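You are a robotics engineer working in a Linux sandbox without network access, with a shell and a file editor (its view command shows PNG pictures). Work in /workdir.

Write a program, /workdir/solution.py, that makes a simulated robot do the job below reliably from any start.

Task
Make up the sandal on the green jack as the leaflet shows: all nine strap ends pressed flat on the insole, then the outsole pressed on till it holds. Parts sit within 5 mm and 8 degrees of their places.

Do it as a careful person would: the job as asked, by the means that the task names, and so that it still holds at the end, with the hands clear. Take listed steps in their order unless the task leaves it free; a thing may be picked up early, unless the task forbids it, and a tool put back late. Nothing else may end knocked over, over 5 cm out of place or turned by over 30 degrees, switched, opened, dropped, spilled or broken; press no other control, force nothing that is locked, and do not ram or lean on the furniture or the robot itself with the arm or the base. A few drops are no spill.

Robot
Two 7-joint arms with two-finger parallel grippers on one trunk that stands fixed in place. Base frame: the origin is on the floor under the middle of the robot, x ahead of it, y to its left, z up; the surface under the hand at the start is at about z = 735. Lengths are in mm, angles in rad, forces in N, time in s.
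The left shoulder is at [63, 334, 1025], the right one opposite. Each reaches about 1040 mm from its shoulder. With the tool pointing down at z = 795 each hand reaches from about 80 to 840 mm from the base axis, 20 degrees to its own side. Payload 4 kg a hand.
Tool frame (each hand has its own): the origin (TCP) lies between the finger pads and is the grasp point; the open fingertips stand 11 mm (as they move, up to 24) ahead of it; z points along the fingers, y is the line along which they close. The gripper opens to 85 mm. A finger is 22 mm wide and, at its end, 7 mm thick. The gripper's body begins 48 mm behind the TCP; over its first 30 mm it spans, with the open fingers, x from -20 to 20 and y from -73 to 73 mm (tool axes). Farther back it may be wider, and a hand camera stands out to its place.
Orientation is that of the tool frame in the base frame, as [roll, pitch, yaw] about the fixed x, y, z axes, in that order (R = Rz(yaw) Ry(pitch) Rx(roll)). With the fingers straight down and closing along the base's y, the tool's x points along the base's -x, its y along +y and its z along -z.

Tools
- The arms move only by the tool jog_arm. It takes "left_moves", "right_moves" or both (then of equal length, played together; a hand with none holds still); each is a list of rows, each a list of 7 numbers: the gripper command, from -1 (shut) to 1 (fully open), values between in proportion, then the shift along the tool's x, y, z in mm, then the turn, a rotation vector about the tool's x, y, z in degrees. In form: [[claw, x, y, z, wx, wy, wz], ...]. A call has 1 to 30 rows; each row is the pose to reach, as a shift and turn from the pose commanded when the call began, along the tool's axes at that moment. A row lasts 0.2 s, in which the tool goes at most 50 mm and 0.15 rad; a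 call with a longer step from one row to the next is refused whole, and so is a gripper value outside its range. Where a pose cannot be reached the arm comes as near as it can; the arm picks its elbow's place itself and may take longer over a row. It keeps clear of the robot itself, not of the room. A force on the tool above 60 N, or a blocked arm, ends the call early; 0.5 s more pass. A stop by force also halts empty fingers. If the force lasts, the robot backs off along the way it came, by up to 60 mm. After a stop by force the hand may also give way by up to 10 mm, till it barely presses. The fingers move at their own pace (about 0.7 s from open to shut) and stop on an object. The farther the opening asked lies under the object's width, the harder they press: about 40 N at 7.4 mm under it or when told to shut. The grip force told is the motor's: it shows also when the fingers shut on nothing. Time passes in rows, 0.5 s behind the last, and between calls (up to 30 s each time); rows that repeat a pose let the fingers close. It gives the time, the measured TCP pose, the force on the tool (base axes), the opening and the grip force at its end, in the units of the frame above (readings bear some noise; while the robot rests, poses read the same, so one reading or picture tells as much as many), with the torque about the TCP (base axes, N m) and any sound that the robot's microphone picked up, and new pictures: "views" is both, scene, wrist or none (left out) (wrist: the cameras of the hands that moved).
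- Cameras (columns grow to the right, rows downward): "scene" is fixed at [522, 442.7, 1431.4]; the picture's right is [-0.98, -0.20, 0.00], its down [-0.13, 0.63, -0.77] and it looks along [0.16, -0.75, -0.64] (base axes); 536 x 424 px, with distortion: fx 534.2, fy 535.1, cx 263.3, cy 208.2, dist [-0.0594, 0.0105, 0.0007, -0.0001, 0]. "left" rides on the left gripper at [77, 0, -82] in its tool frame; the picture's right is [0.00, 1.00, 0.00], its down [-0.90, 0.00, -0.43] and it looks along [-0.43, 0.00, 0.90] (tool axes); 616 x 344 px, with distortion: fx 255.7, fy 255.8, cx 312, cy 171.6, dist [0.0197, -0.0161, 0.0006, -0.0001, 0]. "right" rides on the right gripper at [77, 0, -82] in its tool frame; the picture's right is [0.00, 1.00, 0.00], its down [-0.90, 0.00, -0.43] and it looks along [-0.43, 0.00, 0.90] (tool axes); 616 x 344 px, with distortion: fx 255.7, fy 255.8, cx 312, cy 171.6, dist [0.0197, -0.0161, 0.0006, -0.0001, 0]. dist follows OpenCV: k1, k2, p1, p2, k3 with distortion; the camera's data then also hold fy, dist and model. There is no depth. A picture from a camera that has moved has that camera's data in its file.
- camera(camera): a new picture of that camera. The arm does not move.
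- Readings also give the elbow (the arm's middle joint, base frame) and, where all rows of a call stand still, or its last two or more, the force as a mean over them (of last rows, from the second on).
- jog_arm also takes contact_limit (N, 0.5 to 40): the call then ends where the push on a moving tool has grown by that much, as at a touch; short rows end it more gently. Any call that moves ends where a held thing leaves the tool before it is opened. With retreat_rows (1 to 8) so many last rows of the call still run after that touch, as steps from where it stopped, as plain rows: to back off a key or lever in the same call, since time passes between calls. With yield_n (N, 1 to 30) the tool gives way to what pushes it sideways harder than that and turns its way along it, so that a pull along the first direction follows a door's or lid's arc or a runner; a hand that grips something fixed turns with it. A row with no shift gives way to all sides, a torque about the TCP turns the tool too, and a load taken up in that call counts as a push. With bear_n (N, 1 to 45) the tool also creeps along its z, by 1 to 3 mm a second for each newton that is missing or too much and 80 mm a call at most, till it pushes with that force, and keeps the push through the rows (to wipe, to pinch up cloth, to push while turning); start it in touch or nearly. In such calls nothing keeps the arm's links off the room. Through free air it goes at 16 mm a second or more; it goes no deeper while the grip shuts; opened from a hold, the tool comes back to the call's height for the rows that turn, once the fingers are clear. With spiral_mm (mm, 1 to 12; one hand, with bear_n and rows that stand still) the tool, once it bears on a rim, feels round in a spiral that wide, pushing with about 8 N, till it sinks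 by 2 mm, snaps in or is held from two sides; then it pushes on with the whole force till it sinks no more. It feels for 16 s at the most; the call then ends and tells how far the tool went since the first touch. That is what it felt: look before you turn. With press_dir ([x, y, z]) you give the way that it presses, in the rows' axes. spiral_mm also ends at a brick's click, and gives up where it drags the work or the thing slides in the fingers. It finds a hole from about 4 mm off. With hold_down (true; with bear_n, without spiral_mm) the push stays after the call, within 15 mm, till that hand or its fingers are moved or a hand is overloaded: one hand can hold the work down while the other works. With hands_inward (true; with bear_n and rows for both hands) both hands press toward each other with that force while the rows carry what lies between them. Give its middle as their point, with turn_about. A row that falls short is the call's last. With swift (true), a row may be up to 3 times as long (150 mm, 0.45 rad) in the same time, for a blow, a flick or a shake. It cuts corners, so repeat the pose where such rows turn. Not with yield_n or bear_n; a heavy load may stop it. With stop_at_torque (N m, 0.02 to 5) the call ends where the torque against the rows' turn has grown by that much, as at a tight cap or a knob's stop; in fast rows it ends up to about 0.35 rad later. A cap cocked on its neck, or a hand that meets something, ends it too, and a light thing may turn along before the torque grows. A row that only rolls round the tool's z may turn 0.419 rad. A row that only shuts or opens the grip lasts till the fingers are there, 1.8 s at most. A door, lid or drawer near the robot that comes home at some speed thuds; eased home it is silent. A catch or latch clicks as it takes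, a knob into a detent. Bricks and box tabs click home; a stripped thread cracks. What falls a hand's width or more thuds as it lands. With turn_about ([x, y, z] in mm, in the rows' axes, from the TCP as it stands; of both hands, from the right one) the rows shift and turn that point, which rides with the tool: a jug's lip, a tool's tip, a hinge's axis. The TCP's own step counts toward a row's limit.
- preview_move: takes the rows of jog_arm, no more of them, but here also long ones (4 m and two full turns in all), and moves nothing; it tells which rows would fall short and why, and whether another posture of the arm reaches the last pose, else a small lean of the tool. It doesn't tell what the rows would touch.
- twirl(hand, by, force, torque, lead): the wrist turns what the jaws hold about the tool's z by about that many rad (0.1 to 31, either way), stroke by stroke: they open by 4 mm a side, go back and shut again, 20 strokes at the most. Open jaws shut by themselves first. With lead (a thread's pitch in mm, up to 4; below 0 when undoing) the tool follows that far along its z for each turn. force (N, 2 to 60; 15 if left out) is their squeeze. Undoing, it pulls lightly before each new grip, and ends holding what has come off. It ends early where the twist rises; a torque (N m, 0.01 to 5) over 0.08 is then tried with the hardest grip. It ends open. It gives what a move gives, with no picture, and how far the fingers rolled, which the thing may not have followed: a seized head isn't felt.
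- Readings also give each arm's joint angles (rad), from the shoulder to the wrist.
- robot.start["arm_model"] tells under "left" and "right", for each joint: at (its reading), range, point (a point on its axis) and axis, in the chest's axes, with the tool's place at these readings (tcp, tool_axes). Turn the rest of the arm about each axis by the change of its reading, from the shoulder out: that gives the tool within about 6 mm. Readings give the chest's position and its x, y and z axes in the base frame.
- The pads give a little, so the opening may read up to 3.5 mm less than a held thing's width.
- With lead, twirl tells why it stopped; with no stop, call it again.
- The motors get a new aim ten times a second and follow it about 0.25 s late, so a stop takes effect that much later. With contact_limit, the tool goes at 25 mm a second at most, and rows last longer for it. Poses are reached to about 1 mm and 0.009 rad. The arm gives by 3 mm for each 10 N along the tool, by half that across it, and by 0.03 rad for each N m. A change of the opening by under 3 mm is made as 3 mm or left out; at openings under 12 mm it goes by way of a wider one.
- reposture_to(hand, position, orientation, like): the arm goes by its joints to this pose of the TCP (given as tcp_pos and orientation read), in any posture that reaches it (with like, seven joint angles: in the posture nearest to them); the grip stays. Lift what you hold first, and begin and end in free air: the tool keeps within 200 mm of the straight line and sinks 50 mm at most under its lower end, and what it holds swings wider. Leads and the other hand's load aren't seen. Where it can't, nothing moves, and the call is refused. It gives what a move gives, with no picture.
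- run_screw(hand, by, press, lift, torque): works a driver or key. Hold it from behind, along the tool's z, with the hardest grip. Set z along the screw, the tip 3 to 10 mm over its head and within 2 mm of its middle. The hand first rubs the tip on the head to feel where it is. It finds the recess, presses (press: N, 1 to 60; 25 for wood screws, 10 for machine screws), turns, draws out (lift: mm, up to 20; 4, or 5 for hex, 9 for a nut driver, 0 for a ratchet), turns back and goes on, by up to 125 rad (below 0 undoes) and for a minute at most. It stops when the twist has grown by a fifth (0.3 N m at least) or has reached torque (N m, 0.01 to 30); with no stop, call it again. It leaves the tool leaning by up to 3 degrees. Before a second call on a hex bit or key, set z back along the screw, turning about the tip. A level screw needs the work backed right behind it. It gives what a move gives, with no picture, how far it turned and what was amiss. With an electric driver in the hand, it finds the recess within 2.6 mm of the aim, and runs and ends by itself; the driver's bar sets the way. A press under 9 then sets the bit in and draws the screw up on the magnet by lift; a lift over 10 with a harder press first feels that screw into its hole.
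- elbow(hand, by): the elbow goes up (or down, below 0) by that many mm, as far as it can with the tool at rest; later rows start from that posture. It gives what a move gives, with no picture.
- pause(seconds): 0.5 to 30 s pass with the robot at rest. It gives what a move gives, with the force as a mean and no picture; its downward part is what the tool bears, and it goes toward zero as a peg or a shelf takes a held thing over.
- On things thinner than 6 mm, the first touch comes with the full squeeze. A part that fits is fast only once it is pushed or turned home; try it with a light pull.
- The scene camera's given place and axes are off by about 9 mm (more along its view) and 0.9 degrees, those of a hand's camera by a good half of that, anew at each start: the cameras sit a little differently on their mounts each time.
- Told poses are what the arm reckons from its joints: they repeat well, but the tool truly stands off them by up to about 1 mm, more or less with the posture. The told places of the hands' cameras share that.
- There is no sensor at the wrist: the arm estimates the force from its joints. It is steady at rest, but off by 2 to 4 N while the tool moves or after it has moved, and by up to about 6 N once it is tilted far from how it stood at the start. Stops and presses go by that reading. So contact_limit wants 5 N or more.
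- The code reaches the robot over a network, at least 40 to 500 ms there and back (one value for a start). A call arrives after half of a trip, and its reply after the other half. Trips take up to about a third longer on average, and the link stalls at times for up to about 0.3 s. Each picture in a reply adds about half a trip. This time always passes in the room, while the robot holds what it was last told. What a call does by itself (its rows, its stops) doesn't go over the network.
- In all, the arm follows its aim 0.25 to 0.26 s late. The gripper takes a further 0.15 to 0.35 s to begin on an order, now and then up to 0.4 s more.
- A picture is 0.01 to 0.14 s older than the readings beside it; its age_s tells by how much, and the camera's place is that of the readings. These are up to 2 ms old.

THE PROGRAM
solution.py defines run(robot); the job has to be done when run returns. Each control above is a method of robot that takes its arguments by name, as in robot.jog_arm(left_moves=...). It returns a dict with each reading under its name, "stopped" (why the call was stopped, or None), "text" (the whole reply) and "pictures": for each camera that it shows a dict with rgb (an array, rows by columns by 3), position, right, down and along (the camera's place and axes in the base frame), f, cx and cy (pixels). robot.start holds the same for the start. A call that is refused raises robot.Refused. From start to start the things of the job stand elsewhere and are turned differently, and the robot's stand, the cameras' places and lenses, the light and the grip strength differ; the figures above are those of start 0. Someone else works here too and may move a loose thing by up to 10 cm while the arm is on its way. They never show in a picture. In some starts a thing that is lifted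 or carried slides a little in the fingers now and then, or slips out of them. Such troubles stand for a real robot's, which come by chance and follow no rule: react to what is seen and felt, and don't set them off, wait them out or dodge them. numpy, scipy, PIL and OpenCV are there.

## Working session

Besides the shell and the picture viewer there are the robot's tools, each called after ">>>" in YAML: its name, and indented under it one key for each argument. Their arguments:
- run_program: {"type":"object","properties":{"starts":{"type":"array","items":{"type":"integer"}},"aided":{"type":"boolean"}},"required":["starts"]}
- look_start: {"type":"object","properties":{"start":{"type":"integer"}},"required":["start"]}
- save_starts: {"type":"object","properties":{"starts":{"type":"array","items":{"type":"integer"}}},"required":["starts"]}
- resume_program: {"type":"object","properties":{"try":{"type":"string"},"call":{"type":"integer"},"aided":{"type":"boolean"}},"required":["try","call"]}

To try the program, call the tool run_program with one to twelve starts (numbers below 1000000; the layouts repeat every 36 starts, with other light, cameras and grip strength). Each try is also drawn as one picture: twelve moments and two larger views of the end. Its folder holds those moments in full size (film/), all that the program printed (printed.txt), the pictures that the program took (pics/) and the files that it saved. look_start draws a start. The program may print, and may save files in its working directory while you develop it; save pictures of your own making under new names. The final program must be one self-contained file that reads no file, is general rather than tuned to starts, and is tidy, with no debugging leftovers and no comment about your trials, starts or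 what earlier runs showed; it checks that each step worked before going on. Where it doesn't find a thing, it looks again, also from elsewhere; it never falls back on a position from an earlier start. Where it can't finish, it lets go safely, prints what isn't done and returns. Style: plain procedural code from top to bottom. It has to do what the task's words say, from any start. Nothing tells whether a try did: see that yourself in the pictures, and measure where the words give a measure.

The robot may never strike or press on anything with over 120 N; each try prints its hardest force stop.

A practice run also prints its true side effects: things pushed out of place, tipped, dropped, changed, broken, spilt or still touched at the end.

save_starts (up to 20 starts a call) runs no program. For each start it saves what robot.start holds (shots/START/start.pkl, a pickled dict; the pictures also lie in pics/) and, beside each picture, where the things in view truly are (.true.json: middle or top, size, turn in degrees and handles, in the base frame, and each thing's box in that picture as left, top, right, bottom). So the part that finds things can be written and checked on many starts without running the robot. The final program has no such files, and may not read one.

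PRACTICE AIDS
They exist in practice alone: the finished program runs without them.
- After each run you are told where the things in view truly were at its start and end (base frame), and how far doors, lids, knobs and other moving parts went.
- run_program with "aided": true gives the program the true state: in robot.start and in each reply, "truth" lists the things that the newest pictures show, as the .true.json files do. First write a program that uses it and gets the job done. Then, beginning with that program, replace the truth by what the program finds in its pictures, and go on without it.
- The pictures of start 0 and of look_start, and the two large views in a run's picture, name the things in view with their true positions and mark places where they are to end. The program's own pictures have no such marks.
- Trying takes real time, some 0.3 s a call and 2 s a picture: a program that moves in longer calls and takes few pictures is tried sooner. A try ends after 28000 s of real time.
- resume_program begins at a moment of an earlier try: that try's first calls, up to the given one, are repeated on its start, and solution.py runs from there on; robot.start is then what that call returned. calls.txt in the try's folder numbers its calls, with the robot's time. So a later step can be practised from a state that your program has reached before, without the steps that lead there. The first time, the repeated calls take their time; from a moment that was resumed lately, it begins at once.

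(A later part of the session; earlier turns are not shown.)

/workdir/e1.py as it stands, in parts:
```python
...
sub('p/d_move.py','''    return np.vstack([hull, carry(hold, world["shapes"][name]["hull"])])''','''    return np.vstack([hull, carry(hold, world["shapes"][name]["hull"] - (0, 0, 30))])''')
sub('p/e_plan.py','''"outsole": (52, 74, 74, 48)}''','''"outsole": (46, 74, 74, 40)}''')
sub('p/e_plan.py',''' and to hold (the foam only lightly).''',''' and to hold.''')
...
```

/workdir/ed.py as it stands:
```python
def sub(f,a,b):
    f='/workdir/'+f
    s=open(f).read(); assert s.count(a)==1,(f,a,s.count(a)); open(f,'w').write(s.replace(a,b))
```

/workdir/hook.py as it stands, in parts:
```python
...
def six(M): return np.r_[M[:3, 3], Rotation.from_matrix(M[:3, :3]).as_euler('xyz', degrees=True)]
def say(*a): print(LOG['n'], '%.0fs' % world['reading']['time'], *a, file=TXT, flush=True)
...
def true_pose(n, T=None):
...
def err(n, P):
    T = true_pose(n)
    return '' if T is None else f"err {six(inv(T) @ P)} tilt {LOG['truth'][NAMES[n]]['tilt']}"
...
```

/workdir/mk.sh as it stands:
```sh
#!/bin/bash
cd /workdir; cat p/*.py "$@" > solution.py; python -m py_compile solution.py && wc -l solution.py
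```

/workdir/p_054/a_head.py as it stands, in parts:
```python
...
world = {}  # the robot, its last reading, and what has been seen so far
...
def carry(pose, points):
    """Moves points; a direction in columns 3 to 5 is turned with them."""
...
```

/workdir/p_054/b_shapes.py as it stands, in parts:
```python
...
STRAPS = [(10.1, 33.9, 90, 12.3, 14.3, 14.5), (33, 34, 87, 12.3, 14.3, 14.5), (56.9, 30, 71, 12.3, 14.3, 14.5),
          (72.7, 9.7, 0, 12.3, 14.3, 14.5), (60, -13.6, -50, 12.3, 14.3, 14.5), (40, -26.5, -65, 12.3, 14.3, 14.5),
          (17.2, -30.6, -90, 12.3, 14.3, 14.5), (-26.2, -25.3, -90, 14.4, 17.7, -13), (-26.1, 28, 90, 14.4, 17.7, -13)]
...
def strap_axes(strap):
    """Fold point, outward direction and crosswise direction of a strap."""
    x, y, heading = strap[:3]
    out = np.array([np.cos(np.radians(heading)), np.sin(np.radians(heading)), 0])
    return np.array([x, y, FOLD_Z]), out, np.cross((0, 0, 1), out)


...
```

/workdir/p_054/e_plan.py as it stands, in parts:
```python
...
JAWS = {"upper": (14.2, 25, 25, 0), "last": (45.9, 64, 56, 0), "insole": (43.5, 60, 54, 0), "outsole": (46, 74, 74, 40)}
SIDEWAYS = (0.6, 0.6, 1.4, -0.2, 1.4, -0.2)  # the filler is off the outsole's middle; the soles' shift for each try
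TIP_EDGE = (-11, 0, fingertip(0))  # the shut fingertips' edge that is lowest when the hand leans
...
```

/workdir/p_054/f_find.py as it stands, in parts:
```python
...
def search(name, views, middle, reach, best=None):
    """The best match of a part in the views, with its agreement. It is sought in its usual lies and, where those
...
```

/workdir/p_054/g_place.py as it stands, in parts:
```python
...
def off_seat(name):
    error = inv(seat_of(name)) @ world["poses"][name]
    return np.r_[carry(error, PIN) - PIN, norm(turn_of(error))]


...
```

View /workdir/runs/055_start5011/film.png

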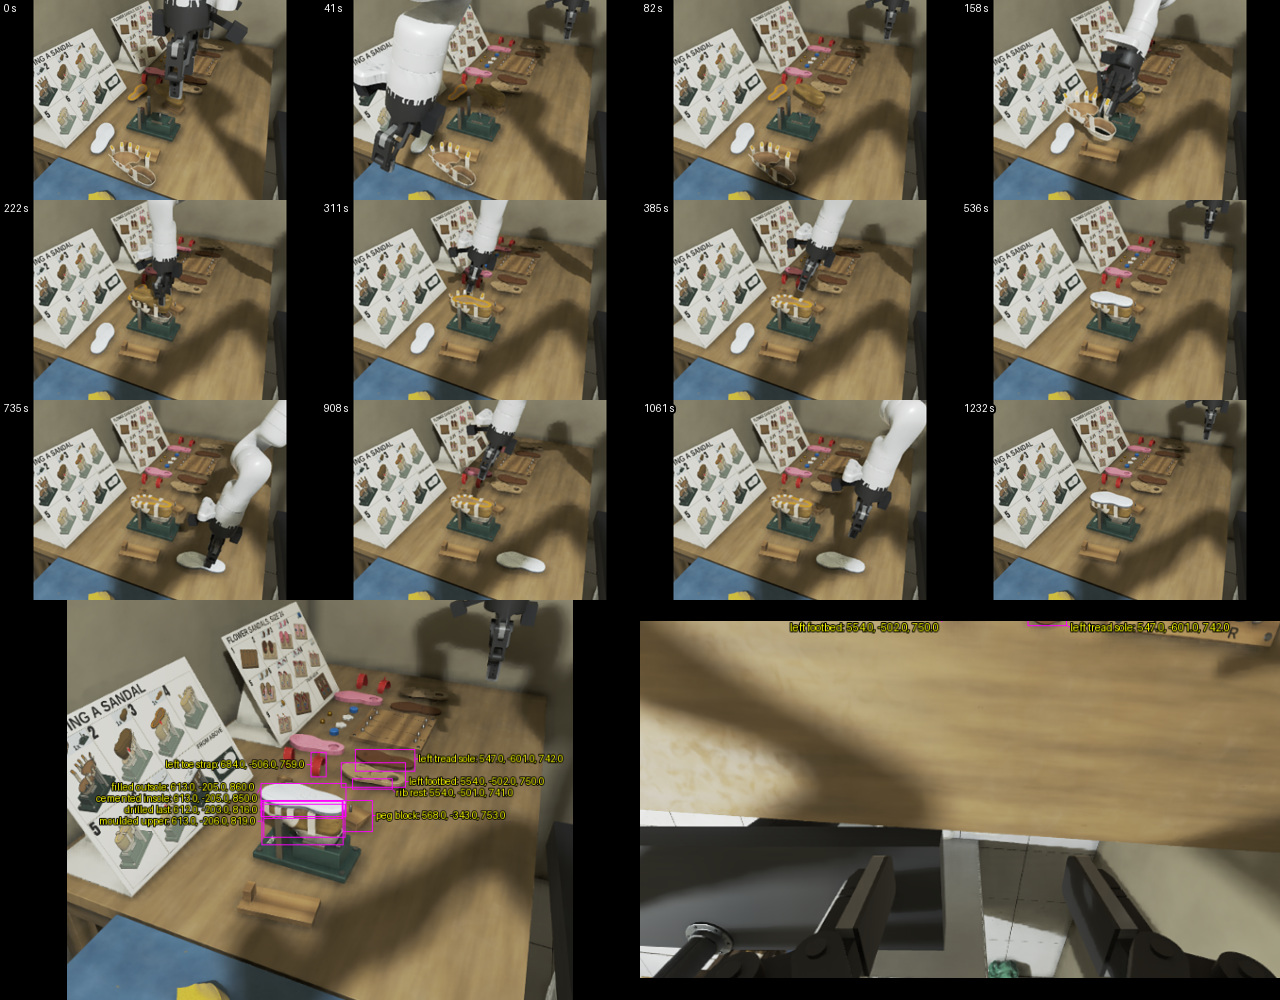

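```bash
cd /workdir && cat > hook3.py <<'E'

_press_outsole = press_outsole
def _gapinfo(tag):
    P = world['poses']; H = [strap_axes(s)[0] for s in STRAPS[7:]]
    seen = carry(inv(P['outsole']) @ P['upper'], H)[:, 1].mean()
    U, O = true_pose('upper'), true_pose('outsole')
    true = carry(inv(O) @ U, H)[:, 1].mean() if U is not None and O is not None else np.nan
    say('GAP', tag, 'shift %.1f seen %.2f true %.2f' % (world['sideways'], -seen, -true), 'off', off_seat('outsole'), 'o/i', six(inv(P['insole']) @ P['outsole']), 'uerr', err('upper', P['upper']), 'oerr', err('outsole', P['outsole']))
def press_outsole():
    _gapinfo('before'); _press_outsole()
E
./mk.sh hook.py hook3.py
```

```text
1694 solution.py
```

>>> run_program:
  starts: [5011,5013,5015]
  aided: true

```text
start 5011: the program ran to its end; ended at 759 s after 430 calls; force stops 0; side effects: none; picture: runs/056_start5011/film.png
truly, at the start (base frame, mm): moulded upper middle [586.0, 19.0, 769.0], turned -18.0 degrees; drilled last middle [590.0, -352.0, 786.0], turned -24.0 degrees; cemented insole middle [745.0, -393.0, 749.0], turned -98.0 degrees; filled outsole middle [753.0, -89.0, 742.0], turned -81.0 degrees; ninth strap end middle [572.0, 59.0, 811.0], turned to 125.0 degrees (shut 0.0, open 125.0); eighth strap end middle [552.0, -2.0, 811.0], turned to 125.0 degrees (shut 0.0, open 125.0); left footbed middle [554.0, -502.0, 750.0], turned -4.0 degrees; peg block middle [568.0, -343.0, 753.0], turned -24.0 degrees; rib rest middle [554.0, -501.0, 741.0], turned -4.0 degrees; first strap end middle [608.0, 52.0, 810.0], turned to 125.0 degrees (shut 0.0, open 125.0); seventh strap end middle [592.0, -19.0, 810.0], turned to 125.0 degrees (shut 0.0, open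 125.0); second strap end middle [630.0, 45.0, 810.0], turned to 125.0 degrees (shut 0.0, open 125.0); sixth strap end middle [617.0, -23.0, 810.0], turned to 125.0 degrees (shut 0.0, open 125.0); third strap end middle [652.0, 33.0, 810.0], turned to 125.0 degrees (shut 0.0, open 125.0); fifth strap end middle [641.0, -16.0, 810.0], turned to 125.0 degrees (shut 0.0, open 125.0); fourth strap end middle [663.0, 4.0, 810.0], turned to 125.0 degrees (shut 0.0, open 125.0)
truly, at the end (base frame, mm): moulded upper middle [614.0, -206.0, 819.0], turned -4.0 degrees; drilled last middle [612.0, -204.0, 816.0], turned -4.0 degrees; cemented insole middle [613.0, -204.0, 850.0], turned -4.0 degrees; filled outsole middle [613.0, -204.0, 860.0], turned -4.0 degrees; left footbed middle [554.0, -502.0, 750.0], turned -4.0 degrees; rib rest middle [554.0, -501.0, 741.0], turned -4.0 degrees; left tread sole middle [547.0, -601.0, 742.0], turned -4.0 degrees; peg block middle [568.0, -343.0, 753.0], turned -24.0 degrees; left toe strap middle [684.0, -506.0, 759.0], turned -4.0 degrees
truly, parts that move: ninth strap end turns from 0 (shut) to 125 (open) degrees: 125 at the start, -2 to 125 on the way, 0.2 at the end; eighth strap end turns from 0 (shut) to 125 (open) degrees: 125 at the start, -1 to 125 on the way, 0.2 at the end; first strap end turns from 0 (shut) to 125 (open) degrees: 125 at the start, -0.7 to 125 on the way, 0.2 at the end; seventh strap end turns from 0 (shut) to 125 (open) degrees: 125 at the start, -0.6 to 125 on the way, 0.2 at the end; second strap end turns from 0 (shut) to 125 (open) degrees: 125 at the start, -0.5 to 125 on the way, 0.2 at the end; sixth strap end turns from 0 (shut) to 125 (open) degrees: 125 at the start, -0.8 to 125 on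 the way, 0.2 at the end; third strap end turns from 0 (shut) to 125 (open) degrees: 125 at the start, -0.3 to 125 on the way, 0.2 at the end; fifth strap end turns from 0 (shut) to 125 (open) degrees: 125 at the start, -0.6 to 125 on the way, 0.2 at the end
The sandal is made up.

start 5013: the program ran to its end; ended at 619 s after 311 calls; force stops 0; side effects: none; picture: runs/056_start5013/film.png
truly, at the start (base frame, mm): moulded upper middle [516.0, -135.0, 766.0], turned -122.0 degrees; drilled last middle [534.0, -333.0, 786.0], turned -25.0 degrees; cemented insole middle [782.0, -316.0, 749.0], turned -89.0 degrees; filled outsole middle [745.0, -133.0, 742.0], turned -73.0 degrees; peg block middle [513.0, -324.0, 753.0], turned -25.0 degrees; third strap end middle [467.0, -190.0, 794.0], turned to 125.0 degrees (shut 0.0, open 125.0); second strap end middle [480.0, -172.0, 806.0], turned to 125.0 degrees (shut 0.0, open 125.0); first strap end middle [492.0, -153.0, 814.0], turned to 125.0 degrees (shut 0.0, open 125.0); fourth strap end middle [449.0, -191.0, 769.0], turned to 125.0 degrees (shut 0.0, open 125.0); ninth strap end middle [507.0, -121.0, 823.0], turned to 125.0 degrees (shut 0.0, open 125.0); fifth strap end middle [447.0, -166.0, 753.0], turned to 125.0 degrees (shut 0.0, open 125.0); left footbed middle [643.0, -515.0, 750.0], turned 10.0 degrees; eighth strap end middle [485.0, -87.0, 774.0], turned to 125.0 degrees (shut 0.0, open 125.0); rib rest middle [642.0, -515.0, 741.0], turned 10.0 degrees; sixth strap end middle [453.0, -142.0, 750.0], turned to 125.0 degrees (shut 0.0, open 125.0); seventh strap end middle [463.0, -120.0, 755.0], turned to 125.0 degrees (shut 0.0, open 125.0)
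truly, at the end (base frame, mm): moulded upper middle [625.0, -215.0, 819.0], turned 11.0 degrees; drilled last middle [623.0, -213.0, 816.0], turned 11.0 degrees; cemented insole middle [623.0, -212.0, 850.0], turned 11.0 degrees; filled outsole middle [623.0, -212.0, 860.0], turned 11.0 degrees; small punch middle [271.0, 708.0, 765.0], turned -80.0 degrees; medium punch middle [314.0, 716.0, 765.0], turned -80.0 degrees; small punch middle [227.0, 700.0, 765.0], turned -80.0 degrees; cream jar middle [581.0, 501.0, 755.0], turned 100.0 degrees; shoe brush middle [563.0, 599.0, 752.0], turned -80.0 degrees; punch rack middle [245.0, 724.0, 746.0], turned -80.0 degrees; wax stick middle [594.0, 432.0, 764.0], turned -80.0 degrees; peg block middle [513.0, -324.0, 753.0], turned -25.0 degrees; left footbed middle [643.0, -515.0, 750.0], turned 10.0 degrees; rib rest middle [642.0, -515.0, 741.0], turned 10.0 degrees; polishing cloth middle [498.0, 210.0, 755.0], its own corners [[456.0, 322.0, 738.0], [494.0, 227.0, 736.0], [608.0, 121.0, 736.0], [446.0, 241.0, 748.0]], 20% lying open; left tread sole middle [661.0, -613.0, 742.0], turned 10.0 degrees
truly, parts that move: third strap end turns from 0 (shut) to 125 (open) degrees: 125 at the start, -0.3 to 125 on the way, 0.2 at the end; second strap end turns from 0 (shut) to 125 (open) degrees: 125 at the start, -0.5 to 125 on the way, 0.2 at the end; first strap end turns from 0 (shut) to 125 (open) degrees: 125 at the start, -0.4 to 125 on the way, 0.2 at the end; fourth strap end turns from 0 (shut) to 125 (open) degrees: 125 at the start, -0.7 to 125 on the way, 0.2 at the end; ninth strap end turns from 0 (shut) to 125 (open) degrees: 125 at the start, -0 to 125 on the way, 0.2 at the end; fifth strap end turns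 from 0 (shut) to 125 (open) degrees: 125 at the start, -0.6 to 125 on the way, 0.2 at the end; eighth strap end turns from 0 (shut) to 125 (open) degrees: 125 at the start, -0.8 to 125 on the way, 0.2 at the end; sixth strap end turns from 0 (shut) to 125 (open) degrees: 125 at the start, -0.7 to 125 on the way, 0.2 at the end
The sandal is made up.

start 5015: the program ran to its end; ended at 665 s after 309 calls; force stops 0; side effects: none; picture: runs/056_start5015/film.png
truly, at the start (base frame, mm): moulded upper middle [496.0, -87.0, 769.0], turned -87.0 degrees; drilled last middle [682.0, -300.0, 786.0], turned 24.0 degrees; cemented insole middle [775.0, -127.0, 749.0], turned -72.0 degrees; filled outsole middle [725.0, 39.0, 742.0], turned -72.0 degrees; eighth strap end middle [464.0, -62.0, 811.0], turned to 125.0 degrees (shut 0.0, open 125.0); ninth strap end middle [528.0, -59.0, 811.0], turned to 125.0 degrees (shut 0.0, open 125.0); fourth strap end middle [509.0, -163.0, 810.0], turned to 125.0 degrees (shut 0.0, open 125.0); fifth strap end middle [482.0, -150.0, 810.0], turned to 125.0 degrees (shut 0.0, open 125.0); sixth strap end middle [468.0, -130.0, 810.0], turned to 125.0 degrees (shut 0.0, open 125.0); seventh strap end middle [462.0, -106.0, 810.0], turned to 125.0 degrees (shut 0.0, open 125.0); third strap end middle [533.0, -143.0, 810.0], turned to 125.0 degrees (shut 0.0, open 125.0); first strap end middle [535.0, -95.0, 810.0], turned to 125.0 degrees (shut 0.0, open 125.0); second strap end middle [536.0, -118.0, 810.0], turned to 125.0 degrees (shut 0.0, open 125.0); toe rest middle [574.0, 20.0, 753.0], turned 11.0 degrees; polishing cloth middle [490.0, 298.0, 755.0], its own corners [[446.0, 410.0, 738.0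], [485.0, 315.0, 736.0], [601.0, 211.0, 736.0], [437.0, 328.0, 748.0]], 20% lying open; peg block middle [661.0, -310.0, 753.0], turned 24.0 degrees
truly, at the end (base frame, mm): moulded upper middle [623.0, -124.0, 819.0], turned 12.0 degrees; drilled last middle [621.0, -122.0, 816.0], turned 12.0 degrees; cemented insole middle [621.0, -122.0, 850.0], turned 12.0 degrees; filled outsole middle [621.0, -122.0, 860.0], turned 12.0 degrees; polishing cloth middle [490.0, 298.0, 755.0], its own corners [[446.0, 410.0, 738.0], [485.0, 315.0, 736.0], [601.0, 211.0, 736.0], [437.0, 328.0, 748.0]], 20% lying open; left footbed middle [646.0, -424.0, 750.0], turned 11.0 degrees; rib rest middle [646.0, -424.0, 741.0], turned 11.0 degrees; left tread sole middle [666.0, -522.0, 742.0], turned 11.0 degrees
truly, parts that move: eighth strap end turns from 0 (shut) to 125 (open) degrees: 125 at the start, -0.3 to 125 on the way, 0.2 at the end; ninth strap end turns from 0 (shut) to 125 (open) degrees: 125 at the start, -0 to 125 on the way, 0.2 at the end; fourth strap end turns from 0 (shut) to 125 (open) degrees: 125 at the start, -0.5 to 125 on the way, 0.2 at the end; fifth strap end turns from 0 (shut) to 125 (open) degrees: 125 at the start, -0.5 to 125 on the way, 0.2 at the end; sixth strap end turns from 0 (shut) to 125 (open) degrees: 125 at the start, -0.6 to 125 on the way, 0.2 at the end; seventh strap end turns from 0 (shut) to 125 (open) degrees: 125 at the start, -0 to 125 on the way, 0.2 at the end; third strap end turns from 0 (shut) to 125 (open) degrees: 125 at the start, -0.3 to 125 on the way, 0.2 at the end; first strap end turns from 0 (shut) to 125 (open) degrees: 125 at the start, -0.6 to 125 on the way, 0.2 at the end
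The sandal is made up.
```

```bash
cd /workdir && ./mk.sh && grep -hE "GAP|HOLDS" runs/056*/log.txt | awk '{$1=$1};1' | sed -E 's/HOLDS (True|False).*/HOLDS \1/' | cut -c1-260; cat > t_roll.py <<'E'
import glob,re,numpy as np
def nums(s): return np.array([float(x) for x in re.findall(r'-?\d+\.?\d*',s)])
ok=[];bad=[]
for f in sorted(glob.glob('runs/03[3-9]_*/log.txt')+glob.glob('runs/0[4-9]*/log.txt')):
    i=o=b=None; st=''
    for l in open(f):
        w=l.split()
        if len(w)>4 and w[2]=='measure' and float(w[4])>.5:
            v=nums(re.search(r'rel \[(.*?)\]',l).group(1))
            if w[3]=='insole': i=v
            if w[3]=='outsole': o=v
        if 'PLACED outsole' in l: b=o; st=l[l.rindex('[')+1:l.rindex(']')].split(', ')[7:]
        if 'HOLDS' in l and b is not None and i is not None:
            r=(b[3]-i[3],b[2]-i[2],o[3]-i[3],o[2]-b[2],o[2]-i[2])
            if w[3]=='True': ok.append(r)
            else: print(f[5:18],st,np.round(r,1))
            b=None
ok=np.array(ok); print(len(ok)); print(np.percentile(ok,[0,5,25,50,75,95,100],axis=0).round(1))
E
python t_roll.py
```

```text
1595 solution.py
284 499s GAP before shift 0.6 seen 1.32 true 1.76 off [-0.9 0.5 1. 1.7] o/i [-0.9 0.8 12.3 1. 0.5 -0.4] uerr err [ 0.6 1.1 -0.3 0.1 0.1 -0.2] tilt 0 oerr err [-0.1 0.6 -1.4 1.6 0.5 0.1] tilt 1
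310 559s HOLDS False
404 704s GAP before shift 0.6 seen 1.18 true 0.78 off [-0.1 0.5 0.9 0.9] o/i [-0.1 1.2 11.5 0.9 -0.3 0.1] uerr err [-0.1 0.8 0.1 0.2 0.2 -0.1] tilt 0 oerr err [-0.2 1.3 -0.3 0.8 0. 0.4] tilt 0
429 756s HOLDS True
283 557s GAP before shift 0.6 seen 1.10 true 0.47 off [0.3 0.5 0.7 0.2] o/i [ 0.2 0.6 11.3 0. -0.5 -0.2] uerr err [-0.6 1.1 -0.7 0. 0.2 -0.2] tilt 0 oerr err [-0.3 1.7 -0.5 0. -0. -0.3] tilt 0
310 615s HOLDS True
278 586s GAP before shift 0.6 seen 1.17 true 0.69 off [0.2 0.5 1. 1. ] o/i [ 0.2 1. 11.4 -0.3 -0.1 -0. ] uerr err [ 0.3 1.9 -0. -0. 0. 0.9] tilt 0 oerr err [ 0.3 2.1 -0.2 1. -0.2 0.6] tilt 0
308 659s HOLDS True
033_start24/l ['-0.0', '0.2'] [-3.1 11.7 -3.2  0.  11.7]
034_start24/l ['0.2', '-0.1'] [-0.2 10.5 -0.1  0.3 10.8]
034_start26/l ['-0.1', '0.2'] [ 0.2 11.5 -0.4  0.1 11.6]
034_start29/l ['0.2', '0.2'] [-0.1 10.6  0.1 -1.6  9. ]
042_start2031 ['None', 'None'] [-1.9 11.  -1.7  0.1 11.1]
042_start2034 ['None', 'None'] [-0.6  9.1 -0.6  0.   9.1]
042_start2036 ['None', 'None'] [ 1.3 11.8  1.4  0.1 11.9]
042_start2036 ['None', 'None'] [ 2.  11.7  1.8 -1.3 10.4]
042_start2036 ['None', 'None'] [ 1.5 11.9  1.3 -1.4 10.5]
042_start2036 ['None', 'None'] [ 1.7 11.7  1.7 -1.3 10.4]
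045_start2036 ['None', 'None'] [ 0.9 11.6  0.9 -1.4 10.2]
045_start2043 ['None', 'None'] [-1.5 11.5 -0.1 -1.7  9.8]
051_start3046 ['0.2', '0.2'] [-0.4 10.1 -0.3  0.  10.1]
053_start3054 ['0.2', '0.2'] [-0.8 10.5 -0.6  0.  10.5]
053_start3055 ['-0.1', '0.2'] [-1.1 11.9 -1.1  0.1 12. ]
053_start3055 ['-0.1', '0.2'] [-0.9 11.6 -1.   0.  11.6]
053_start3055 ['-0.1', '0.2'] [-0.5 12.1 -0.5  0.  12.1]
053_start3055 ['0.2', '0.2'] [-0.2 10.  -0.4  0.1 10.1]
054_start3061 ['0.2', '0.2'] [-0.7 10.  -0.9  0.  10. ]
056_start5011 ['0.2', '-0.1'] [ 1.  12.3  1.   0.1 12.4]
86
[[-2.4  9.3 -2.4 -1.9  8.9]
 [-1.4 10.4 -1.4 -1.5  9.3]
 [-0.5 11.  -0.5 -1.3  9.8]
 [ 0.  11.2  0.  -1.2 10.1]
 [ 0.5 11.5  0.5 -1.1 10.3]
 [ 1.3 12.1  1.2 -0.9 10.9]
 [ 2.3 12.8  2.   0.  11.1]]
```

```bash
cd /workdir && python - <<'E'
from ed import sub
sub('p/e_plan.py','''SIDEWAYS = (0.6, 0.6, 1.4, -0.2, 1.4, -0.2)  # the filler is off the outsole's middle; the soles' shift for each try''','''SIDEWAYS = (0.2, -0.4, 0.8, 0.2, -0.9, 1.3)  # the soles' shift between the heel straps, for each pressing in turn''')
E
./mk.sh && python lint.py && cp solution.py final_057.py && awk 'length>120' solution.py
```

```text
1595 solution.py
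unused top ['run']
dups set()
run unused set() undefined {'trouble'} shadows set()
```

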